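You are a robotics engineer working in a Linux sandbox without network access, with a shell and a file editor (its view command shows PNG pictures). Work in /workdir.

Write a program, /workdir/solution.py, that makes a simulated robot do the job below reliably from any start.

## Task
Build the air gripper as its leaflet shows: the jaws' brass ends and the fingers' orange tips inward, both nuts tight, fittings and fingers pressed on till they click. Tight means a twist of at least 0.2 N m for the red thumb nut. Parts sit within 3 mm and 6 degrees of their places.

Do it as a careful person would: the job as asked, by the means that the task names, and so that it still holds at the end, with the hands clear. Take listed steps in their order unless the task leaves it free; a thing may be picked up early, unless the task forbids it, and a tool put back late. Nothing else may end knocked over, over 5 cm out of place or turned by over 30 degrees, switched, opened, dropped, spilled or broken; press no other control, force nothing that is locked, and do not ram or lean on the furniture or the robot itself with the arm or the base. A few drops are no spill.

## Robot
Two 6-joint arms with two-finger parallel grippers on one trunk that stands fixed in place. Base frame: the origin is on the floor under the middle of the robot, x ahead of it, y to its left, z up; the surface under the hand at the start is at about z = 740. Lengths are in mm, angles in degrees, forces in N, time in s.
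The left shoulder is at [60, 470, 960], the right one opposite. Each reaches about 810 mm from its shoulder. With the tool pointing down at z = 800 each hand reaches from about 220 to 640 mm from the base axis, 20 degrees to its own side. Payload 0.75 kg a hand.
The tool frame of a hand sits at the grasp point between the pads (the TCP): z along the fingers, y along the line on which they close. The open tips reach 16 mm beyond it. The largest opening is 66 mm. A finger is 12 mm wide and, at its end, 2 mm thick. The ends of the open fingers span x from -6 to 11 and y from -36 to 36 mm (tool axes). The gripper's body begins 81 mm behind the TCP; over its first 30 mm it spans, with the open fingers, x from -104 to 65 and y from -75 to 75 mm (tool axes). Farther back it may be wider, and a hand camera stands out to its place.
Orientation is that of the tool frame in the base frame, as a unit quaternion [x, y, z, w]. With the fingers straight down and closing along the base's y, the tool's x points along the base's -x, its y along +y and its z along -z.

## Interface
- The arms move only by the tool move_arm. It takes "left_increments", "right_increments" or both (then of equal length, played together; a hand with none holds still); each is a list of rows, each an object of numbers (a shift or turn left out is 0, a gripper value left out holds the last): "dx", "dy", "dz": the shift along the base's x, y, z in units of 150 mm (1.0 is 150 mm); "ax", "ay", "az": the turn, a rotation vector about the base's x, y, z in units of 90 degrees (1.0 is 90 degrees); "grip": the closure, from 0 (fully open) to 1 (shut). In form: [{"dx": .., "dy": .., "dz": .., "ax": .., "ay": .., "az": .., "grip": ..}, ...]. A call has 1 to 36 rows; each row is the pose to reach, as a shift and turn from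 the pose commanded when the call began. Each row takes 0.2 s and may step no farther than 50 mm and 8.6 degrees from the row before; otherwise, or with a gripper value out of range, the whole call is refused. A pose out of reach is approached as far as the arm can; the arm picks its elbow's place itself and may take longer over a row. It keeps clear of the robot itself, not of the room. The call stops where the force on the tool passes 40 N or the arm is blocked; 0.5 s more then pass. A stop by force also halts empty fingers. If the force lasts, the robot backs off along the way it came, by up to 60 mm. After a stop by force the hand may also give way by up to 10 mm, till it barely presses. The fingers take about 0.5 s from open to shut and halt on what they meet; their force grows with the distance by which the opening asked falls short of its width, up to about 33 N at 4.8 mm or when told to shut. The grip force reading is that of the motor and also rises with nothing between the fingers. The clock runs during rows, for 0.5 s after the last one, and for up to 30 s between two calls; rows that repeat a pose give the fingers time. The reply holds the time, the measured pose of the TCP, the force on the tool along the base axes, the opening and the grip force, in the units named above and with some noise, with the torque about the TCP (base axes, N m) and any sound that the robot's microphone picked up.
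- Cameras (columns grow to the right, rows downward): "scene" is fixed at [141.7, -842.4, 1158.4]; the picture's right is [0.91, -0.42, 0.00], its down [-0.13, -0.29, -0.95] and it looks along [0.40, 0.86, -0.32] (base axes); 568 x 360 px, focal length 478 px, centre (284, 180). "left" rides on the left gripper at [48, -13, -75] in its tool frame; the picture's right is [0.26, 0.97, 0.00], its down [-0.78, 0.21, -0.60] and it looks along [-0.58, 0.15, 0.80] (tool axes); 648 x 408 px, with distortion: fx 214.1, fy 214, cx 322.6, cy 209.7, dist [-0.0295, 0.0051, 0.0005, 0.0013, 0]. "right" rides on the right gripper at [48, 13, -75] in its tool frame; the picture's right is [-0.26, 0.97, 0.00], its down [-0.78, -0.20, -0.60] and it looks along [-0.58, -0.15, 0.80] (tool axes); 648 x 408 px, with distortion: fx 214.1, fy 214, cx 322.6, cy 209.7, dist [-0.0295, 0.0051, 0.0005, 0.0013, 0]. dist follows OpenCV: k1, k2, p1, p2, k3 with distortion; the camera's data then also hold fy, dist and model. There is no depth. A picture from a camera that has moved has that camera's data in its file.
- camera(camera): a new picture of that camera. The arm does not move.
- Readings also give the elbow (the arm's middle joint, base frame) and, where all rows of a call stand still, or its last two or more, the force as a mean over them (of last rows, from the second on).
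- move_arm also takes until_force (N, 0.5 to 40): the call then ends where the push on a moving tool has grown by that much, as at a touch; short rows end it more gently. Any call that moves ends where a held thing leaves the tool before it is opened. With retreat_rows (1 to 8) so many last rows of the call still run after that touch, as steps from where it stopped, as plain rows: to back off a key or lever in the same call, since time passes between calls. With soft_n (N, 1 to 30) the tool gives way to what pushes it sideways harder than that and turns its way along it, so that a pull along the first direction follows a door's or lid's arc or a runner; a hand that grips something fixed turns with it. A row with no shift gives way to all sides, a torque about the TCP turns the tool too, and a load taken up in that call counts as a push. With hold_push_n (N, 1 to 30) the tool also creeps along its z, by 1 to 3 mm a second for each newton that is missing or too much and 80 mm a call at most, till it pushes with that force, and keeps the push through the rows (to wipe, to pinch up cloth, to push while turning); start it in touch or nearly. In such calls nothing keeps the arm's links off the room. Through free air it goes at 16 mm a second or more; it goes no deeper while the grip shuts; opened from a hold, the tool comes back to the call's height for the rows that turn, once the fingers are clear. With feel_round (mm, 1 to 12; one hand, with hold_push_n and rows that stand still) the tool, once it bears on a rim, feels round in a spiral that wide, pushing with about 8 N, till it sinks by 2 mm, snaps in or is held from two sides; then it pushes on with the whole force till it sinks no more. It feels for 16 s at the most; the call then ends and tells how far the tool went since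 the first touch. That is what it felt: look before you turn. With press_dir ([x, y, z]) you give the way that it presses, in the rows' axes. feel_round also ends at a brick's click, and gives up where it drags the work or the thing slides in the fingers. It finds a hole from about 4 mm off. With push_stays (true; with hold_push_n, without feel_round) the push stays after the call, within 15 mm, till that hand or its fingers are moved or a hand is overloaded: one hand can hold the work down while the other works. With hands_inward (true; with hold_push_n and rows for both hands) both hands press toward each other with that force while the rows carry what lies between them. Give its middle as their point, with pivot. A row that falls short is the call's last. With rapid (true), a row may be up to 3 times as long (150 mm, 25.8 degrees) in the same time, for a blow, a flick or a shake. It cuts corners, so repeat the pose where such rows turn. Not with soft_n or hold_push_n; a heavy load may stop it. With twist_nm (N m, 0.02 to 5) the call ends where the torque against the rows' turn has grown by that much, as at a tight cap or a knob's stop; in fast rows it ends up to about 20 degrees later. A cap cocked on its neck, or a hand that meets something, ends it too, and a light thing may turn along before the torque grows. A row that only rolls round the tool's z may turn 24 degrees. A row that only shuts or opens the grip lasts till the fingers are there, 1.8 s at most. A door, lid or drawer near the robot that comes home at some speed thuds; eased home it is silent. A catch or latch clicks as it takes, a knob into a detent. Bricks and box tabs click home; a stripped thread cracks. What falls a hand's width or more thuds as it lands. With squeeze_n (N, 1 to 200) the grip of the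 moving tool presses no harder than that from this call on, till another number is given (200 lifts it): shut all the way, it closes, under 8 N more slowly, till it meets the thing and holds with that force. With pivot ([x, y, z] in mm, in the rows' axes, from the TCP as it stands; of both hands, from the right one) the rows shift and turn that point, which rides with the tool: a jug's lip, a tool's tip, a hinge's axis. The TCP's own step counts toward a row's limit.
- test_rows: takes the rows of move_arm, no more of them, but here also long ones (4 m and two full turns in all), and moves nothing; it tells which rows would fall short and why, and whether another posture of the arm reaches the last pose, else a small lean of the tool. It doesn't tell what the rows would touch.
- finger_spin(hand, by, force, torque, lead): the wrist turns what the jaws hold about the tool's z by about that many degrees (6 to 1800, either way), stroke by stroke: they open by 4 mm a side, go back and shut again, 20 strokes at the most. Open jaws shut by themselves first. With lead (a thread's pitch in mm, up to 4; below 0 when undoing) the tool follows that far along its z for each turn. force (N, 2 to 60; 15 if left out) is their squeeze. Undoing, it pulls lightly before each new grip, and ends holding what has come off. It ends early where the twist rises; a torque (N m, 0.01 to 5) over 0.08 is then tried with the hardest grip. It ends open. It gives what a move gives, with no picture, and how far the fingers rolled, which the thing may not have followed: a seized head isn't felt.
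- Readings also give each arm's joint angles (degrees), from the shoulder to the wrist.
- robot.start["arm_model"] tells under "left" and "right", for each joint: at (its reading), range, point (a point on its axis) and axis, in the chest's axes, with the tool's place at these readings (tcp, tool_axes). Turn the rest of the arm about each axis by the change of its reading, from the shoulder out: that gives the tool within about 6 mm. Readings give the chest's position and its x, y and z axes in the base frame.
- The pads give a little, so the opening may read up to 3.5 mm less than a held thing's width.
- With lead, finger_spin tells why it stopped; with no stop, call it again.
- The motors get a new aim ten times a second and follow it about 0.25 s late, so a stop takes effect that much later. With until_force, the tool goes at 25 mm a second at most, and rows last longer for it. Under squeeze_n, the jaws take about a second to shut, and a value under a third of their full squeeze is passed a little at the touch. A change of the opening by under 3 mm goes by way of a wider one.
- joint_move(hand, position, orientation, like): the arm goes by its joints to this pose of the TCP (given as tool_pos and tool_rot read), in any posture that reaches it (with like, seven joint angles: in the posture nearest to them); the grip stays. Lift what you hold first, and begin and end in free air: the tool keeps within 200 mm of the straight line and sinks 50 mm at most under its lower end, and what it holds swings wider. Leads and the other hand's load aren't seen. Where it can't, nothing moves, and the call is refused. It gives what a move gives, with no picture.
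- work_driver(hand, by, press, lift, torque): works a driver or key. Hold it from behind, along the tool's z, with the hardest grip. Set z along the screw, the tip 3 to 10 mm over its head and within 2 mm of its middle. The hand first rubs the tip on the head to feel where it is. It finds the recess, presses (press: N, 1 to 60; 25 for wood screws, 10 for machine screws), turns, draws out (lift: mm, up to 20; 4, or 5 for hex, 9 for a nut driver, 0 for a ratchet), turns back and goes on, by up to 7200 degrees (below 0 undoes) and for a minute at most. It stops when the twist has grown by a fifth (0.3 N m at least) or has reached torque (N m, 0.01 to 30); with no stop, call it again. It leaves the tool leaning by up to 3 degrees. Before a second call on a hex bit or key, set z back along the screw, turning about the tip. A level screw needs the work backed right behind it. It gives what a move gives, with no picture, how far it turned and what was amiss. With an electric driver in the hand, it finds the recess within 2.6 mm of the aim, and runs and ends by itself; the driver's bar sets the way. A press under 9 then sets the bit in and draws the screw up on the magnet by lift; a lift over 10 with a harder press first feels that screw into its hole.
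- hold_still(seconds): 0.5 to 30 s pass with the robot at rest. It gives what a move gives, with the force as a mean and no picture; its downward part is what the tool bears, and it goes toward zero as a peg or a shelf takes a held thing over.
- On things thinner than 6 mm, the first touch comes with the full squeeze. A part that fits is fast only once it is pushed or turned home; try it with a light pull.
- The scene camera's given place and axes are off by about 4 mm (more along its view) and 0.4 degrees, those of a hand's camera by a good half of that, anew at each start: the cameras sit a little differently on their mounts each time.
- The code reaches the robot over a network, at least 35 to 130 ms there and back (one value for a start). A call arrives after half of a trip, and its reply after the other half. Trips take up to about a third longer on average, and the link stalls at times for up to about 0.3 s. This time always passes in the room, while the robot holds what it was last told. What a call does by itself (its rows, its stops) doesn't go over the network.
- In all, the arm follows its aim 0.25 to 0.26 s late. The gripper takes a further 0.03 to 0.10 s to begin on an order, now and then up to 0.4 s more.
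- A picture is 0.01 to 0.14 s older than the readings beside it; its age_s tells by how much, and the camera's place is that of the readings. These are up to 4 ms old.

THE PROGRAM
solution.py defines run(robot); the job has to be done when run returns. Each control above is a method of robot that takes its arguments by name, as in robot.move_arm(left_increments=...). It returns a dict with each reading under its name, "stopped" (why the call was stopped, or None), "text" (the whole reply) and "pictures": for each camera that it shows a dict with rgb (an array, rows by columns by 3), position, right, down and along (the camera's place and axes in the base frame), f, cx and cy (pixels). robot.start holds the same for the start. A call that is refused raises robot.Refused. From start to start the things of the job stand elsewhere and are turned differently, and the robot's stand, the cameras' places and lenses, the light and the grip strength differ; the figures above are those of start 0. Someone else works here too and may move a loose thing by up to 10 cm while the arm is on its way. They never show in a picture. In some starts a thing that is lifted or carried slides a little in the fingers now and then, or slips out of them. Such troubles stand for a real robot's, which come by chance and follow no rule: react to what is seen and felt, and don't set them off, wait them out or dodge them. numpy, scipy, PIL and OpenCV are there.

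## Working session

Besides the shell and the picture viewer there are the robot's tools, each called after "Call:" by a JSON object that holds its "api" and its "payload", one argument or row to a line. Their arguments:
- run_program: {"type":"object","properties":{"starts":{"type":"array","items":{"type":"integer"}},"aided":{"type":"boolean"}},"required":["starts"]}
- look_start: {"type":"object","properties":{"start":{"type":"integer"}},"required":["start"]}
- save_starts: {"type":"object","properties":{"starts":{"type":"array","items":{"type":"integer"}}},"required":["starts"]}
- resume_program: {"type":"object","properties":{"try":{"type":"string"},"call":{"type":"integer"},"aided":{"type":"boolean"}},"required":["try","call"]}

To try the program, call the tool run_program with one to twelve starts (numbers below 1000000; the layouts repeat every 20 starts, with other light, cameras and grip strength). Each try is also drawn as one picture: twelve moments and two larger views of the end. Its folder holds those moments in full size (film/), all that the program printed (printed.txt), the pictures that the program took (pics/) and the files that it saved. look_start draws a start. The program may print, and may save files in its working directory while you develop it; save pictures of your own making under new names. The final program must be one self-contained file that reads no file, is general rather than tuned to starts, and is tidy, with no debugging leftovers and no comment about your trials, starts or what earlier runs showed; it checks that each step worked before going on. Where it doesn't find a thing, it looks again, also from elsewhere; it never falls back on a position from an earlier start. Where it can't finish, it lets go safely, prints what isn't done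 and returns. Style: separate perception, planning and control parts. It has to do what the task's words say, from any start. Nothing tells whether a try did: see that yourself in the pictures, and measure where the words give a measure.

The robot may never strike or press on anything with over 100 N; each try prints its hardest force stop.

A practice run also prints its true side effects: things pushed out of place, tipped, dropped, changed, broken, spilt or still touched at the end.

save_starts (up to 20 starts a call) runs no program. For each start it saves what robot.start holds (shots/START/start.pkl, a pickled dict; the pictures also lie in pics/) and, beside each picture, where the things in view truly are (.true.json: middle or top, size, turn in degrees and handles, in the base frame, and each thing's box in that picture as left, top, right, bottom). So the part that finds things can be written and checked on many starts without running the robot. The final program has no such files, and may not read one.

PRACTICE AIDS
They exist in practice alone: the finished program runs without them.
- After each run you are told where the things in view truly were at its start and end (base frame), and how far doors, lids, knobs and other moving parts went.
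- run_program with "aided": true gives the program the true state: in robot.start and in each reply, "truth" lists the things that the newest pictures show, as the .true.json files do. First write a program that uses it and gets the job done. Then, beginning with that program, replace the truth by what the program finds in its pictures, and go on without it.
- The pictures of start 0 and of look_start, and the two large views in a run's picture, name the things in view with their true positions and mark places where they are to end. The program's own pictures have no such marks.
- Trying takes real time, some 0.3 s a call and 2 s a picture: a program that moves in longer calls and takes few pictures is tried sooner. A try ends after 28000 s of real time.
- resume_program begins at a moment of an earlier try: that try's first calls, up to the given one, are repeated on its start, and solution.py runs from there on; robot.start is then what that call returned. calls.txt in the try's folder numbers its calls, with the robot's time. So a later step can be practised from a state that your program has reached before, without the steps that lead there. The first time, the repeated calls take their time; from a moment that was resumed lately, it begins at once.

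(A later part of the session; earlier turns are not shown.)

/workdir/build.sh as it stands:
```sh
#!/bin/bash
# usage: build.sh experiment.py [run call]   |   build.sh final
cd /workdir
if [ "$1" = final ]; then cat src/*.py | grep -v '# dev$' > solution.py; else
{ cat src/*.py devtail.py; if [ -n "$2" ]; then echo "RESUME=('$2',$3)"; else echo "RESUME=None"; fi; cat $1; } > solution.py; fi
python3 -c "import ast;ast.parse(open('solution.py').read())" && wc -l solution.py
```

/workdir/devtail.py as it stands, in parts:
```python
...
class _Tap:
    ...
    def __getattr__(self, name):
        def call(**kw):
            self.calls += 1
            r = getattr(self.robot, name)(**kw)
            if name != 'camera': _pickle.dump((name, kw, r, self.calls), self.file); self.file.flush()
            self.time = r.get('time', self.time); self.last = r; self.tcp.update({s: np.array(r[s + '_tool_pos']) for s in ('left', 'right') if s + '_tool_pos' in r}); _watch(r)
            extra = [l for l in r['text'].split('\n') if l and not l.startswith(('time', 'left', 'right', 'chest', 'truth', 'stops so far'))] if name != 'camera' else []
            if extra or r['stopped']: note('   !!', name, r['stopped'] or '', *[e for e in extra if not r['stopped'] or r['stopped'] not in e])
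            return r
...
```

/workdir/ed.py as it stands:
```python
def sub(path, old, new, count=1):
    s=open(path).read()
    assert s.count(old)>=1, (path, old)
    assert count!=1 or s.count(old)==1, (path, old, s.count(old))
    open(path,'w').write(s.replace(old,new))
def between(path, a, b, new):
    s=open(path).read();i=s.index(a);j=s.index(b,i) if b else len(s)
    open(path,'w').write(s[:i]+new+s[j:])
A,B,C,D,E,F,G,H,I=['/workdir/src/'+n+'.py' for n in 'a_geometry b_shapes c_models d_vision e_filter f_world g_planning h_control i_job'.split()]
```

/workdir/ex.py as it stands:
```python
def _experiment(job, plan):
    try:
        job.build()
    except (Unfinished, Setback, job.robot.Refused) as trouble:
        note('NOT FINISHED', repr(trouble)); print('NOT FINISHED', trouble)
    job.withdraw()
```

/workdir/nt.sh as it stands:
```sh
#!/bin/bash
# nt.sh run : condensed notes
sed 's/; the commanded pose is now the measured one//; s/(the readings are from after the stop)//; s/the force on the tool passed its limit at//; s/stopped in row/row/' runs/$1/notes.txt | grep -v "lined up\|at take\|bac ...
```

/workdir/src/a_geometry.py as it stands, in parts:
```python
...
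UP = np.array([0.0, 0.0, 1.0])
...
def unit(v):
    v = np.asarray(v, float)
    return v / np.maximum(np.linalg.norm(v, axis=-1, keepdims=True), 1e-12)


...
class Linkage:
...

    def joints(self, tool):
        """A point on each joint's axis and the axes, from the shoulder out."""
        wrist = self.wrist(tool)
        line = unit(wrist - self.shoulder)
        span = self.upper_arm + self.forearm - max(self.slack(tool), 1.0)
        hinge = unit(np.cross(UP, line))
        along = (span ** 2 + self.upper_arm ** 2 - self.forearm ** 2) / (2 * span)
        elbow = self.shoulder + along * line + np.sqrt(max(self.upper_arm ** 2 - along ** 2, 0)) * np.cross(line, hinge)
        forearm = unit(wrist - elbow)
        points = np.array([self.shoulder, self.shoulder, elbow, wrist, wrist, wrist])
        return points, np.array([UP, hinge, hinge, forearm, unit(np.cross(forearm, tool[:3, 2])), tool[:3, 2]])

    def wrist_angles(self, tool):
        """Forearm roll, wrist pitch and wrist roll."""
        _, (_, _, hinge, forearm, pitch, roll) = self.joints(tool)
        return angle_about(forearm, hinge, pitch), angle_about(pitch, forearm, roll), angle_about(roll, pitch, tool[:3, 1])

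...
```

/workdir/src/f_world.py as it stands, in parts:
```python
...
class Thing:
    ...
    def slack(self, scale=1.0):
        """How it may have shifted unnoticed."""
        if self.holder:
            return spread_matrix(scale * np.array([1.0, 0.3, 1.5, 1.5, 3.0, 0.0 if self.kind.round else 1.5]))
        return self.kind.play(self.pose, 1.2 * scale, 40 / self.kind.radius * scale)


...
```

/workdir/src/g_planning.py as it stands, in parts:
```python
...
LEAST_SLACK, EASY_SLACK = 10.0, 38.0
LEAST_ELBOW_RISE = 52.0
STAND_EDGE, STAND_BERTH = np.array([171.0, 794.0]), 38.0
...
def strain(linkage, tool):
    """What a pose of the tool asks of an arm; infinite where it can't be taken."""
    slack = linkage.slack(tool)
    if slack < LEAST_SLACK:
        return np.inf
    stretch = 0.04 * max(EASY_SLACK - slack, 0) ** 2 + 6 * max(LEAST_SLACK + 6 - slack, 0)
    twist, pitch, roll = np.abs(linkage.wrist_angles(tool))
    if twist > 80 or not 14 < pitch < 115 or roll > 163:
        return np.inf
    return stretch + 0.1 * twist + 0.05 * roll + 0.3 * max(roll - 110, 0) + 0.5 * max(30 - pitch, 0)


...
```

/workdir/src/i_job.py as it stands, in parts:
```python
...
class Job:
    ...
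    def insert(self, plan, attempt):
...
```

```bash
cd /workdir && cat > /tmp/e2.py <<'E'
import sys; sys.path.insert(0,'/workdir')
from ed import *
sub(G,'LEAST_ELBOW_RISE = 52.0','LEAST_ELBOW_RISE = 51.0')
sub(G,'''    stretch = 0.04 * max(EASY_SLACK - slack, 0) ** 2 + 6 * max(LEAST_SLACK + 6 - slack, 0)
    twist, pitch, roll = np.abs(linkage.wrist_angles(tool))
    if twist > 80 or not 14 < pitch < 115 or roll > 163:''','''    stretch = 0.04 * max(EASY_SLACK - slack, 0) ** 2 + 6 * max(LEAST_SLACK + 6 - slack, 0)
    twist, pitch, roll = np.abs(linkage.wrist_angles(tool))
    if twist > 80 or not 14 < pitch < 115 or roll > 163 or linkage.elbow(tool)[2] - linkage.shoulder[2] < LEAST_ELBOW_RISE:''')
sub(A,'''    def joints(self, tool):
        """A point on each joint's axis and the axes, from the shoulder out."""
        wrist = self.wrist(tool)
        line = unit(wrist - self.shoulder)
        span = self.upper_arm + self.forearm - max(self.slack(tool), 1.0)
        hinge = unit(np.cross(UP, line))
        along = (span ** 2 + self.upper_arm ** 2 - self.forearm ** 2) / (2 * span)
        elbow = self.shoulder + along * line + np.sqrt(max(self.upper_arm ** 2 - along ** 2, 0)) * np.cross(line, hinge)
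        forearm = unit(wrist - elbow)
''','''    def elbow(self, tool):
        line = unit(self.wrist(tool) - self.shoulder)
        span = self.upper_arm + self.forearm - max(self.slack(tool), 1.0)
        along = (span ** 2 + self.upper_arm ** 2 - self.forearm ** 2) / (2 * span)
        return self.shoulder + along * line + np.sqrt(max(self.upper_arm ** 2 - along ** 2, 0)) * unit(UP - line[2] * line)

    def joints(self, tool):
        """A point on each joint's axis and the axes, from the shoulder out."""
        elbow, wrist = self.elbow(tool), self.wrist(tool)
        hinge, forearm = unit(np.cross(UP, wrist - self.shoulder)), unit(wrist - elbow)
''')
E
python3 /tmp/e2.py; (python3 t4.py 0 1 2 3 4 5 6 7 8 9 > /tmp/a.txt &) ; python3 t4.py 10 11 12 13 14 15 16 17 18 19; sleep 5; cat /tmp/a.txt
```

```text
10 jaw(608,-252) r5/9 s31 | r5/9 s31; jaw(604,-343) r0/1 s44 | r0/1 s44; fin(695,-230) r-30/58 s24 | r35/60 s34; fin(653,-317) r10/24 s24 | r10/24 s24; 2
11 jaw(636,-223) r15/24 s30 | r15/24 s30; jaw(538,-359) r0/1 s113 | r0/1 s113; fin(620,-307) r5/6 s37 | r5/6 s37; fin(554,-267) r0/2 s72 | r0/2 s72; 2
12 jaw(568,-297) r0/1 s66 | r0/1 s66; jaw(623,-356) r0/7 s30 | r0/7 s30; fin(640,-307) r10/14 s36 | r10/14 s36; fin(624,-403) r0/1 s35 | r0/1 s35; 2
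13 jaw(609,-260) r5/9 s32 | r5/9 s32; jaw(620,-370) r0/2 s35 | r0/2 s35; fin(630,-193) r20/36 s29 | r-15/50 s18; fin(647,-252) r15/25 s30 | r15/25 s30; 2
14 jaw(658,-186) r-30/58 s19 | r-30/58 s19; jaw(620,-308) r5/7 s36 | r5/7 s36; fin(666,-286) r20/28 s40 | r20/28 s40; fin(633,-365) r5/6 s39 | r5/6 s39; 3
15 jaw(607,-255) r5/8 s33 | r5/8 s33; jaw(636,-374) r5/8 s36 | r5/8 s36; fin(628,-181) r20/35 s26 | r-15/59 s15; fin(586,-407) r0/1 s73 | r0/1 s73; 4
16 jaw(628,-129) r-30/46 s33 | r-30/46 s33; jaw(636,-340) r5/9 s31 | r5/9 s31; fin(640,-282) r10/20 s26 | r10/20 s26; fin(619,-393) r0/1 s38 | r0/1 s38; 2
17 jaw(647,-209) r20/32 s32 | r20/32 s32; jaw(632,-354) r5/6 s37 | r5/6 s37; fin(667,-280) r-25/40 s32 | r-25/42 s27; fin(691,-359) r20/28 s36 | r20/28 s36; 4
18 jaw(629,-278) r10/13 s39 | r10/13 s39; jaw(623,-362) r0/4 s30 | r0/4 s30; fin(634,-223) r20/32 s34 | r20/32 s34; fin(695,-305) r25/44 s26 | r25/44 s26; 3
19 jaw(532,-240) r0/3 s80 | r0/3 s80; jaw(747,-270) r40*/107 s22 | r40*/107 s22; fin(571,-286) r0/1 s58 | r0/1 s58; fin(578,-370) r0/1 s75 | r0/1 s75; 2
0 jaw(615,-202) r10/33 s22 | r10/33 s22; jaw(563,-354) r0/1 s87 | r0/1 s87; fin(637,-281) r10/18 s29 | r10/18 s29; fin(650,-363) r10/15 s40 | r10/15 s40; 2
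1 jaw(624,-130) r25/53 s23 | NONE s0; jaw(605,-304) r0/2 s33 | r0/2 s33; fin(677,-229) r30/44 s38 | r30/44 s38; fin(743,-330) r35/53 s29 | r35/53 s29; 3
2 jaw(655,-167) r25/47 s24 | r25/52 s24; jaw(598,-385) r0/3 s59 | r0/3 s59; fin(601,-264) r5/8 s36 | r5/8 s36; fin(553,-406) r0/1 s105 | r0/1 s105; 2
3 jaw(672,-149) r35/61 s35 | r35/67 s35; jaw(610,-239) r5/15 s25 | r5/15 s25; fin(658,-258) r20/36 s30 | r20/36 s30; fin(677,-326) r15/31 s24 | r15/31 s24; 3
4 jaw(613,-231) r10/12 s35 | r10/12 s35; jaw(618,-291) r5/9 s32 | r5/9 s32; fin(665,-163) r40/82 s16 | r-35*/86 s28; fin(616,-387) r0/1 s38 | r0/1 s38; 4
5 jaw(586,-294) r0/1 s49 | r0/1 s49; jaw(606,-375) r0/3 s49 | r0/3 s49; fin(648,-213) r25/37 s34 | r25/37 s34; fin(676,-283) r25/37 s37 | r25/37 s37; 3
6 jaw(669,-206) r25/43 s30 | r25/43 s30; jaw(631,-267) r10/20 s29 | r10/20 s29; fin(678,-280) r20/37 s25 | r20/37 s25; fin(650,-355) r10/13 s39 | r10/13 s39; 3
7 jaw(619,-195) r15/27 s25 | r15/35 s25; jaw(655,-207) r-30/53 s40 | r-30/53 s40; fin(655,-156) r30/44 s31 | r25/62 s15; fin(684,-253) r25/42 s26 | r25/42 s26; 4
8 jaw(574,-328) r0/2 s70 | r0/2 s70; jaw(541,-281) r0/1 s86 | r0/1 s86; fin(588,-276) r0/2 s41 | r0/2 s41; fin(686,-326) r20/29 s32 | r20/29 s32; 2
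9 jaw(682,-167) r30/66 s16 | r30/66 s16; jaw(591,-342) r0/0 s57 | r0/0 s57; fin(620,-137) r20/43 s17 | r40*/114 s20; fin(571,-262) r0/1 s53 | r0/1 s53; 2
```

```bash
cd /workdir && sed -i "s/('time', 'left', 'right', 'chest', 'truth', 'stops so far')/('time', 'left_', 'right_', 'left joints', 'right joints', 'chest', 'truth', 'stops so far')/" devtail.py && ./build.sh ex.py
```

```text
2313 solution.py
```

Call:
{"api": "run_program", "payload": {
  "starts": [33,39,41],
  "aided": true
}}

```text
start 33: the program ran to its end; ended at 926 s after 441 calls; force stops 0; side effects: grip nut is still touched; picture: runs/018_start33/film.png
truly, at the start (base frame, mm): gripper piston middle [491.0, 94.0, 773.0], turned 105.0 degrees; jaw guide middle [387.0, -245.0, 748.0], turned -103.0 degrees; blue cover plate middle [535.0, -352.0, 754.0], turned -92.0 degrees; sliding jaw middle [609.0, -263.0, 755.0], turned 86.0 degrees; yellow sensor middle [361.0, 117.0, 766.0], turned 105.0 degrees; sliding jaw middle [620.0, -367.0, 755.0], turned -99.0 degrees; yellow sensor middle [419.0, 133.0, 766.0], turned 105.0 degrees; gripper finger middle [630.0, -187.0, 766.0], turned -93.0 degrees; air fitting middle [375.0, 64.0, 761.0], turned 105.0 degrees; red thumb nut middle [389.0, 11.0, 769.0], turned 105.0 degrees; gripper finger middle [650.0, -257.0, 766.0], turned 117.0 degrees; air fitting middle [433.0, 79.0, 761.0], turned 105.0 degrees; red thumb nut middle [447.0, 26.0, 769.0], turned 105.0 degrees; kit board middle [433.0, 79.0, 752.0], turned -75.0 degrees; plate rest middle [535.0, -352.0, 746.0], turned -92.0 degrees
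truly, at the end (base frame, mm): gripper piston middle [525.0, -120.0, 795.0], turned 60.0 degrees; jaw guide middle [525.0, -120.0, 806.0], turned -91.0 degrees; blue cover plate middle [525.0, -120.0, 816.0], turned -90.0 degrees; sliding jaw middle [525.0, -100.0, 817.0], turned 90.0 degrees; yellow sensor middle [525.0, -38.0, 788.0], turned 134.0 degrees; sliding jaw middle [525.0, -140.0, 817.0], turned -90.0 degrees; yellow sensor middle [525.0, -202.0, 788.0], turned 105.0 degrees; gripper finger middle [286.0, -215.0, 766.0], turned 30.0 degrees; air fitting middle [482.0, -95.0, 787.0], turned 75.0 degrees; red thumb nut middle [525.0, -174.0, 832.0], turned 42.0 degrees; gripper finger middle [650.0, -257.0, 766.0], turned 117.0 degrees; air fitting middle [482.0, -145.0, 787.0], turned 49.0 degrees; red thumb nut middle [525.0, -66.0, 832.0], turned 84.0 degrees; kit board middle [433.0, 78.0, 752.0], turned -75.0 degrees; gripper leaflet middle [819.0, -115.0, 873.0], turned -90.0 degrees; plate rest middle [535.0, -352.0, 746.0], turned -92.0 degrees
Trying again: the fitting catches on its way in.
Trying again: the sensor catches on its way in.
Starting over with the jaw: the fingers don't hold the part.
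ed", " ".join(f"{t:.2f}" for t in twists), arm.force, arm.hand.width, gap(tool, arm.tool), _nut(seat))  # dev
                                                                                          ^^^^
UnboundLocalError: cannot access local variable 'tool' where it is not associated with a value

start 39: the program ran to its end; ended at 1103 s after 541 calls; force stops 0; side effects: none; picture: runs/018_start39/film.png
truly, at the start (base frame, mm): gripper piston middle [488.0, 95.0, 773.0], turned 67.0 degrees; jaw guide middle [317.0, -199.0, 748.0], turned -48.0 degrees; blue cover plate middle [492.0, -370.0, 754.0], turned -88.0 degrees; sliding jaw middle [531.0, -242.0, 755.0], turned 80.0 degrees; yellow sensor middle [399.0, 193.0, 766.0], turned 67.0 degrees; sliding jaw middle [748.0, -267.0, 755.0], turned -102.0 degrees; yellow sensor middle [454.0, 170.0, 766.0], turned 67.0 degrees; gripper finger middle [570.0, -279.0, 766.0], turned -81.0 degrees; air fitting middle [377.0, 143.0, 761.0], turned 67.0 degrees; red thumb nut middle [356.0, 92.0, 769.0], turned 67.0 degrees; gripper finger middle [579.0, -376.0, 766.0], turned 105.0 degrees; air fitting middle [432.0, 119.0, 761.0], turned 67.0 degrees; red thumb nut middle [411.0, 68.0, 769.0], turned 67.0 degrees; kit board middle [432.0, 119.0, 752.0], turned -113.0 degrees; plate rest middle [492.0, -370.0, 746.0], turned -88.0 degrees
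truly, at the end (base frame, mm): gripper piston middle [525.0, -120.0, 795.0], turned 15.0 degrees; jaw guide middle [524.0, -120.0, 806.0], turned -90.0 degrees; blue cover plate middle [525.0, -120.0, 816.0], turned -90.0 degrees; sliding jaw middle [524.0, -100.0, 817.0], turned 90.0 degrees; yellow sensor middle [525.0, -202.0, 788.0], turned 59.0 degrees; gripper finger middle [524.0, -138.0, 846.0], turned -91.0 degrees; air fitting middle [482.0, -145.0, 787.0], turned 1.0 degrees; red thumb nut middle [525.0, -174.0, 832.0], turned -3.0 degrees; gripper finger middle [524.0, -103.0, 846.0], turned 89.0 degrees; air fitting middle [482.0, -95.0, 787.0], turned 1.0 degrees; red thumb nut middle [525.0, -66.0, 832.0], turned 31.0 degrees; plate rest middle [492.0, -370.0, 746.0], turned -88.0 degrees; steel shaft middle [480.0, -531.0, 760.0], turned -90.0 degrees; kit board middle [431.0, 120.0, 752.0], turned -113.0 degrees; steel shaft middle [480.0, -563.0, 760.0], turned -90.0 degrees; steel shaft middle [480.0, -595.0, 760.0], turned -90.0 degrees

start 41: the program ran to its end; ended at 1131 s after 532 calls; force stops 0; side effects: none; picture: runs/018_start41/film.png
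truly, at the start (base frame, mm): gripper piston middle [487.0, 112.0, 773.0], turned 88.0 degrees; jaw guide middle [395.0, -315.0, 748.0], turned -56.0 degrees; blue cover plate middle [535.0, -372.0, 754.0], turned -84.0 degrees; sliding jaw middle [624.0, -133.0, 755.0], turned 93.0 degrees; yellow sensor middle [369.0, 171.0, 766.0], turned 88.0 degrees; sliding jaw middle [604.0, -301.0, 755.0], turned -66.0 degrees; yellow sensor middle [429.0, 169.0, 766.0], turned 88.0 degrees; gripper finger middle [677.0, -223.0, 766.0], turned -88.0 degrees; air fitting middle [367.0, 116.0, 761.0], turned 88.0 degrees; red thumb nut middle [366.0, 61.0, 769.0], turned 88.0 degrees; gripper finger middle [743.0, -336.0, 766.0], turned 94.0 degrees; air fitting middle [427.0, 114.0, 761.0], turned 88.0 degrees; red thumb nut middle [425.0, 59.0, 769.0], turned 88.0 degrees; kit board middle [427.0, 114.0, 752.0], turned -92.0 degrees
truly, at the end (base frame, mm): gripper piston middle [525.0, -121.0, 795.0], turned 60.0 degrees; jaw guide middle [525.0, -120.0, 806.0], turned 90.0 degrees; blue cover plate middle [525.0, -119.0, 816.0], turned -90.0 degrees; sliding jaw middle [526.0, -101.0, 817.0], turned 90.0 degrees; sliding jaw middle [525.0, -141.0, 817.0], turned -90.0 degrees; yellow sensor middle [525.0, -202.0, 788.0], turned 76.0 degrees; gripper finger middle [526.0, -104.0, 846.0], turned 89.0 degrees; air fitting middle [482.0, -95.0, 787.0], turned 61.0 degrees; red thumb nut middle [525.0, -174.0, 832.0], turned 27.0 degrees; gripper finger middle [525.0, -138.0, 846.0], turned -90.0 degrees; air fitting middle [482.0, -145.0, 787.0], turned 28.0 degrees; red thumb nut middle [525.0, -66.0, 832.0], turned 37.0 degrees; plate rest middle [535.0, -372.0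, 746.0], turned -84.0 degrees; steel shaft middle [480.0, -531.0, 760.0], turned -90.0 degrees; kit board middle [428.0, 113.0, 752.0], turned -91.0 degrees; steel shaft middle [480.0, -563.0, 760.0], turned -90.0 degrees
Trying again: the guide catches on its way in.
Trying again: the finger doesn't click.
```

```bash
cd /workdir; ./nt.sh 018_start33 | grep -v "sight\|in hand\| rise " | cut -c1-190
```

```text
[10 27s]    ?? NEW PLACE locating dowel [592.0, -537.0, 761.0] yaw -90.0 tilt 0 [744.0, 778.0]
[10 27s] PLAN finger right lean 20  yaw 177 (array([ 294.9, -207.2]), 0) 38
[15 40s] closed 29.5 28.2 [-1.4  1.6 -0.6  0.   0.3 -0. ]
[19 52s] down, off [-1.  -0.5 -0.6 -0.7  0.1  0.7] [ 1.9 -1.4 16.7]
[21 54s] PLAN fitting right lean 16  yaw -120 seat 21
[26 65s] closed 12.0 27.7 [ 0.2  2.2  1.5  0.4  0.3 -0.2]
[35 77s] sunk to 6.0 [-0.9 -0.1 -0.6  0.1  0.3  0.2] [-4.8 -7.5  1.9]
[36 78s] sunk to 1.5 [-0.6 -0.2 -0.5  0.2  0.3  0.1] [-2.  -2.4  3. ]
[37 79s]    !! move_arm  heard: snap
[37 79s] sunk to -3.0 [-0.8 -0.4 -3.3  0.2  0.4  0.1] [-1.4  0.4  5.7]
[38 80s] eased, off [-0.8 -0.4 -0.2  0.3  0.5  0.2] [-0.6  0.8 -0.2]
[41 83s] SEATED fitting 3.2
[41 83s] PLAN fitting left lean 5  yaw 135 (array([320., -60.]), 0) 7
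[47 96s] closed 12.2 27.9 [ 0.9  0.6 -0.7  0.4 -0.3  0.1]
[51 104s] down, off [-1.3 -0.4 -0.4  0.2  0.3  0.1] [ 1.7 -2.7  4.7]
[53 106s] PLAN fitting right lean 0  yaw -120 seat 1
[59 119s] closed 12.3 27.6 [ 0.2 -1.9  0.2 -0.3 -0.2 -0. ]
[69 132s] sunk to 6.0 [-4.4 -2.3 -6.7 -0.7  1.1 -0. ] [ 0.8  2.  11.3]
[70 136s] STIRRED [-2.5 -1.4 -1.1 -0.4  0.6 -0.1] [ 7.7  8.7 -1.8]
[71 137s] sunk to 1.5 [-2.1 -1.1 -3.1 -0.5  0.7 -0.2] [-0.7  1.5  7.7]
[72 138s] sunk to -3.0 [-2.3 -1.4 -6.6 -0.6  0.8 -0.1] [-7.2 -4.2 13. ]
[73 142s] STIRRED [-1.9 -1.1 -6.1 -0.7  0.7 -0.1] [-9.8 -8.1  0.3]
[73 142s] SETBACK in deliver the fitting catches on its way in
[79 149s] sunk to 6.0 [-1.1 -0.4 -0.1 -0.5  0.7  0. ] [2.2 1.7 4.2]
[80 150s] sunk to 1.5 [-1.1 -0.3 -0.9 -0.3  0.6  0.1] [3.1 1.3 5.3]
[81 151s]    !! move_arm  heard: snap
[81 151s] sunk to -3.0 [-1.2 -0.6 -4.2 -0.3  0.6  0.1] [-2.1 -1.7 10.8]
[82 151s] eased, off [-1.2 -0.6 -1.1 -0.4  0.6  0.2] [0.9 1.7 3.7]
[85 154s] SEATED fitting 2.8
[85 154s] PLAN sensor right lean 28  yaw -120 seat 38
[90 164s] closed 11.4 28.1 [ 0.8  1.   0.9  0.   0.  -0.2]
[98 176s] sunk to 15.0 [-0.6 -2.  -4.3 -0.8  0.3  0.3] [4.5 2.4 4.5]
[99 180s] STIRRED [-1.6 -2.2 -5.3 -0.6  0.4  0.4] [10.2  7.5 -2.4]
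[99 180s] SETBACK in deliver the sensor catches on its way in
[104 185s] sunk to 15.0 [-1.4 -1.3 -4.6 -0.2  0.   0.1] [-3.3 -3.   4.2]
[105 189s] STIRRED [-0.6 -0.9  0.6 -0.2 -0.1 -0.4] [17.1 12.9 -3. ]
[106 190s] sunk to 9.0 [-0.  -0.2  1.  -0.2  0.1 -0. ] [6.4 5.2 1.7]
[107 191s] sunk to 3.0 [-0.2 -0.2 -1.5 -0.2  0.1  0. ] [0.5 0.4 2.3]
[108 192s] sunk to -3.0 [-0.7 -0.9 -3.7 -0.3  0.1  0. ] [4.3 2.  7.2]
[111 194s] SEATED sensor 0.1
[111 194s] PLAN sensor left lean 5  yaw 135 (array([310., -60.]), 0) 6
[117 208s] closed 11.9 28.0 [ 1.6  0.1  0.3  0.3 -0.3 -0.1]
[121 216s] down, off [-1.4 -0.  -0.3  0.2 -0.2  0. ] [-1.4  1.   8.3]
[123 219s] PLAN sensor right lean 0  yaw -120 seat 2
[129 230s] closed 11.9 28.3 [-0.7 -2.8 -0.8 -0.3  0.2  0. ]
[137 242s] sunk to 15.0 [-0.2 -0.5 -0.2 -0.3  0.2  0. ] [-0.8 -0.8  2.5]
[138 243s] sunk to 9.0 [-0.  -0.4 -0.8 -0.3  0.1  0.1] [2.6 1.7 2.7]
[139 244s] sunk to 3.0 [-0.2 -0.2 -0.6 -0.3  0.1  0.1] [2.9 1.6 3.4]
[140 245s] sunk to -3.0 [-0.6 -0.4 -2.5 -0.3  0.2  0.2] [ 6.3  3.9 11.2]
[143 248s] SEATED sensor 1.9
[143 248s] PLAN piston left lean 5  yaw 135 (array([310., -60.]), 0) 7
[149 261s] closed 10.7 28.3 [ 1.1  1.9  1.   0.4  0.1 -0.1]
[153 269s] down, off [-0.8  0.7 -0.7  0.2  0.2 -0.1] [ 3.4 -8.9  9.8]
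[155 272s] PLAN piston right lean 4  yaw -120 seat 15
[161 285s] closed 10.9 27.9 [ 1.1  0.2  0.3 -0.1  0.  -0.1]
[171 298s] sunk to 8.0 [-1.   0.1  0.5 -0.3  0.4  0.2] [-4.3 -3.7  2.1]
[172 299s] sunk to 2.5 [-1.3  0.2  0.5 -0.2  0.2  0.1] [-7.9 -5.1  3.4]
[173 300s] sunk to -3.0 [-1.3  0.3 -1.1 -0.2  0.3  0. ] [3.1 2.8 1.9]
[176 302s] SEATED piston 1.3
[176 302s] PLAN guide right lean 4  yaw -102 seat 18
[181 314s] closed 47.4 28.2 [ 0.1 -1.2 -0.1 -0.3 -0.1 -0.2]
[189 326s] sunk to 25.0 [ 0.5  0.4  0.  -0.4  0.3 -0. ] [5.6 3.3 1.3]
[190 327s] sunk to 19.4 [ 0.4  0.5 -1.6 -0.5  0.4 -0. ] [4.7 3.6 1. ]
[191 328s] sunk to 13.8 [ 0.3  0.1 -1.2 -0.5  0.5 -0. ] [7.  5.  1.9]
[192 329s] sunk to 8.2 [ 0.1  0.2 -1.9 -0.5  0.3 -0. ] [2.4 1.8 2.1]
[193 330s] sunk to 2.6 [ 0.4  0.1 -2.1 -0.4  0.4 -0. ] [4.9 3.4 2.3]
[194 331s] sunk to -3.0 [ 0.2  0.1 -3.4 -0.6  0.4  0. ] [3.8 2.  2.1]
[197 333s] SEATED guide -0.7
[197 333s] PLAN jaw right lean 12  yaw 177 seat 19
[202 345s] closed 11.2 28.2 [-0.3  1.  -0.3  0.2  0.3 -0.2]
[203 346s] SETBACK the fingers don't hold the part
[203 346s] LOST jaw [ 611.1 -253.1  762.2]
[207 351s] FOUND jaw True 0.54 [ 603.9 -254.7  740. ] -177 0
[207 351s] PLAN jaw right lean 20  yaw -177 seat 31
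[212 373s] closed 11.1 28.0 [-0.5  0.5 -1.   0.   0.2 -0.3]
[220 385s] sunk to 7.0 [-0.7  1.5  1.2  0.2 -0.1  0.1] [1.7 2.6 2.8]
[221 386s] sunk to 2.0 [-1.1  1.1  0.8  0.2  0.1  0.1] [1.4 2.  4.5]
[222 387s] sunk to -3.0 [-1.7  0.3 -4.1  0.1  0.4  0.1] [-1.   0.6  7. ]
[225 389s] SEATED jaw 0.8
[225 389s] PLAN jaw right lean 4  yaw 172 seat 7
[230 399s] closed 10.9 27.5 [-0.4 -1.1  0.7 -0.4 -0.3  0.4]
[240 412s] sunk to 7.0 [-0.4  0.6 -1.2  0.3  0.   0.1] [1.5 0.8 2.3]
[241 414s] sunk to 2.0 [-0.1  0.2  1.6  0.3  0.1 -0. ] [8.  5.5 6.1]
[242 414s] sunk to -3.0 [-0.8 -0.2 -3.1  0.1  0.4  0.1] [ 8.   6.  10.8]
[245 417s] SEATED jaw 0.2
[245 417s] PLAN cover right lean 8  yaw -91 seat 23
[250 430s] closed 47.3 28.4 [ 0.2 -1.7 -0.6 -0.2  0.2  0.1]
[258 443s] sunk to 14.0 [ 0.1  1.1 -0.4  0.2  0.   0.2] [2.3 2.3 3. ]
[259 444s] sunk to 8.3 [ 0.   0.1 -0.6  0.   0.   0.3] [2.7 1.9 3.7]
[260 445s] sunk to 2.7 [ 0.4  0.2  0.7  0.1  0.2 -0. ] [2.8 1.4 1.8]
[261 446s] sunk to -3.0 [ 0.2 -0.2 -3.4 -0.2  0.3  0.2] [-3.3 -3.   6.1]
[264 449s] SEATED cover -0.7
[264 449s] PLAN nut right lean 4  yaw -120 seat 5
[269 458s] closed 24.0 27.7 [-0.   1.1  0.4  0.3 -0.2 -0.3]
[277 471s] sunk to -3.4 [-0.7 -0.  -4.4 -0.2  0.4  0.1] [ 4.7  3.2 13. ]
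[281 475s] SEATED nut 0.4
[288 499s] turned 295  height 7.4 twist 0.0 [14.   8.8 -1.2] 24.4 [-0.4  1.   1.9 -0.6 -2.2 -0.5] (103, 839.0)
[293 524s] turned 295  height 6.4 twist 0.0 [18.9 13.   0.3] 24.1 [-0.6 -0.3  1.2 -0.8 -1.5 -0.6] (167, 838.0)
[297 544s] turned 296  height 5.3 twist 0.02 [16.1 10.5 -1. ] 24.5 [-0.6 -0.1  1.4 -1.1 -1.5 -0. ] (-132, 837.0)
[301 568s] turned 295  height 4.3 twist 0.05 [17.2 11.9 -0.1] 24.4 [ 0.   0.8  1.1 -0.6 -1.1 -0.6] (-72, 836.0)
[305 589s] turned 296  height 3.3 twist 0.02 [16.7 11.1 -0.4] 24.4 [-0.8  0.   0.5 -1.1 -2.   0.1] (-9, 835.0)
[309 612s] turned 296  height 2.3 twist -0.01 [11.3  7.2  0.4] 24.7 [-0.2  0.9  0.7 -0.6 -1.8 -0.3] (54, 834.0)
[313 633s] turned 296  height 1.2 twist 0.02 [ 7.3  5.2 -3.8] 24.8 [-0.4  0.5  1.2 -0.5 -1.6 -0.1] (122, 833.0)
[317 645s]    !! move_arm row 10 (right hand): the torque grew by the amount asked
[317 645s] turned 59 RESISTS height 0.2 twist -0.2 [-7.  -5.3  0.7] 24.2 [ -2.1  -1.7  -4.6   1.4   0.1 -45. ] (66, 832.0)
[331 659s] wrenched 0.13 0.17 0.25 0.27 0.34 0.42 0.46 0.43 0.35 0.38 0.29 0.27 [-17.2 -10.5   2.2] 24.0 [ 3.7  0.3  0.7  1.8 -0.9 -2.1] (48, 832.0)
[346 673s] wrenched 0.32 0.23 0.19 0.14 0.08 0.08 0.27 0.36 0.37 0.29 0.17 0.28 [-2.8 -0.5  9.1] 24.1 [ 3.5  0.2 -1.6  1.3  0.1 -2. ] (46, 832.0)
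[361 688s] wrenched 0.28 0.30 0.24 0.21 0.13 0.09 0.25 0.34 0.35 0.36 0.24 0.18 [-2.9 -1.5  3.7] 24.8 [-2.1 -0.6 -3.1  1.3  0.9 -1.7] (44, 832.0)
[374 700s] wrenched 0.38 0.50 0.50 0.45 0.42 0.02 0.07 0.19 0.30 0.53 [-15.9 -11.8   5.3] 24.6 [ 0.6  0.1 -3.9  1.6  0.3 -3.3] (42, 832.0)
[376 703s] TIGHT 4 0.01 (42, 832.0)
[377 703s] PLAN nut right lean 16  yaw -135 seat 20
[382 713s] closed 24.8 27.9 [-0.4  1.1  1.1 -0.1 -0.  -0. ]
[390 724s] sunk to -3.4 [-0.8 -0.2 -4.  -0.4  0.5  0.1] [ 6.   4.6 10.9]
[394 728s] SEATED nut 0.0
[399 743s] turned 112  height 7.4 twist -0.11 [-13.3 -15.3   0. ] 24.8 [ 1.2 -2.   2.6  3.1 -0.9 -0.3] (-38, 839.0)
[401 754s] turned 112  height 7.0 twist -0.13 [ -9.9 -12.1  -0.6] 24.3 [-1.5 -1.2  1.5  3.  -0.6 -0.2] (-150, 839.0)
[403 763s] turned 112  height 6.6 twist -0.17 [-13.2 -15.9   0.4] 24.8 [-0.5 -1.8  0.7  2.9 -1.1  0.2] (93, 839.0)
[405 773s] turned 112  height 6.2 twist -0.17 [-12.6 -15.2   0.8] 24.7 [-1.2 -1.2 -0.   3.1 -0.6 -0.1] (-22, 838.0)
[407 782s] turned 112  height 5.8 twist -0.2 [-11.4 -13.7  -0.1] 25.1 [-0.9 -1.2  0.5  3.  -0.6 -0.1] (-135, 838.0)
[409 792s] turned 112  height 5.5 twist -0.17 [-13.7 -15.3   0.3] 24.5 [-0.5 -1.4  0.4  2.7 -0.9 -0.1] (114, 837.0)
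[411 801s] turned 112  height 5.1 twist -0.12 [ -9.6 -12.7   0.4] 24.0 [-1.1 -0.9  0.3  2.8 -0.6 -0.4] (2, 837.0)
[413 811s] turned 112  height 4.7 twist -0.2 [-14.2 -15.2   0.4] 24.5 [-0.5 -1.5  0.3  3.2 -1.  -0.2] (-118, 837.0)
[415 820s] turned 112  height 4.3 twist -0.17 [-10.7 -14.   -0.3] 24.9 [-1.  -1.3  0.4  2.8 -1.  -0.1] (129, 836.0)
[417 830s] turned 112  height 3.9 twist -0.22 [-12.  -14.7  -0.1] 25.1 [-0.3 -1.5  0.5  3.1 -1.1 -0.2] (19, 836.0)
[419 839s] turned 112  height 3.5 twist -0.15 [-14.6 -18.1   0.5] 24.4 [-2.4 -1.2  0.9  3.1 -1.2 -0.1] (-91, 836.0)
[421 849s] turned 112  height 3.1 twist -0.19 [-12.6 -15.4   1.8] 24.5 [-2.  -1.1 -1.   2.7 -0.5  0. ] (153, 835.0)
[423 858s] turned 88  height 2.7 twist -0.12 [-12.  -13.4  -0.5] 24.9 [-0.7 -1.1  0.4  2.7 -0.5  0.1] (66, 835.0)
[425 866s] turned 88  height 2.4 twist -0.13 [-10.5 -11.4  -0.2] 25.2 [-0.8 -1.2 -0.4  2.5 -0.   0.1] (-23, 835.0)
[427 875s] turned 88  height 2.1 twist -0.13 [-11.3 -11.9   1. ] 24.3 [-0.1 -0.9 -0.1  2.5 -0.1 -0.2] (-108, 834.0)
[429 882s] turned 88  height 1.8 twist -0.13 [-10.8 -13.4   0.9] 24.5 [-1.2 -1.2 -0.1  2.6 -0.1  0. ] (164, 834.0)
[431 890s] turned 88  height 1.5 twist -0.16 [-12.1 -13.5   1. ] 24.3 [-1.1 -1.3  0.   2.7 -0.3  0. ] (76, 834.0)
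[433 898s] turned 88  height 1.2 twist -0.14 [-11.8 -13.5  -1.5] 24.1 [ 0.2 -1.   1.3  2.5 -0.6  0. ] (-14, 833.0)
[435 906s] turned 88  height 0.9 twist -0.09 [-6.1 -5.5 -0.7] 24.1 [-1.1 -0.9 -0.5  2.4 -0.1 -0.3] (-104, 833.0)
[437 914s] turned 88  height 0.6 twist -0.12 [-10.1 -12.4   0.1] 24.2 [-1.1 -1.   0.1  2.5 -0.3  0. ] (167, 833.0)
[439 923s]    !! move_arm row 12 (right hand): the torque grew by the amount asked
[439 923s] turned 82 RESISTS height 0.3 twist -0.14 [7.9 9.6 5. ] 24.8 [ -0.4  -0.1   1.1   3.2  -0.8 -13.9] (84, 832.0)
[440 925s]    !! move_arm  right hand out of reach, approached as far as the arm can: row 5 (row 5: joint 2 at its end (1 is at the shoulder); short by 2.0 mm and 5.0 degrees)
[441 926s] Traceback (most recent call last):
  File "solution.py", line 2303, in _dev_run
    _experiment(job, plan)
    ~~~~~~~~~~~^^^^^^^^^^^
  File "solution.py", line 2310, in _experiment
    job.build()
    ~~~~~~~~~^^
  File "solution.py", line 2189, in build
    self.fill(seat)
    ~~~~~~~~~^^^^^^
  File "solution.py", line 2170, in fill
    seat.done = bool(seat.part) and (not seat.threaded or self.tighten(seat))
                                                          ~~~~~~~~~~~~^^^^^^
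  File "solution.py", line 2098, in tighten
    twist = self.wrench(seat, height) - np.median(idle)
            ~~~~~~~~~~~^^^^^^^^^^^^^^
  File "solution.py", line 2082, in wrench
    note("wrenched", " ".join(f"{t:.2f}" for t in twists), arm.force, arm.hand.width, gap(tool, arm.tool), _nut(seat))  # dev
                                                                                          ^^^^
UnboundLocalError: cannot access local variable 'tool' where it is not associated with a value

[441 926s] END real 2116 cpu 154
```

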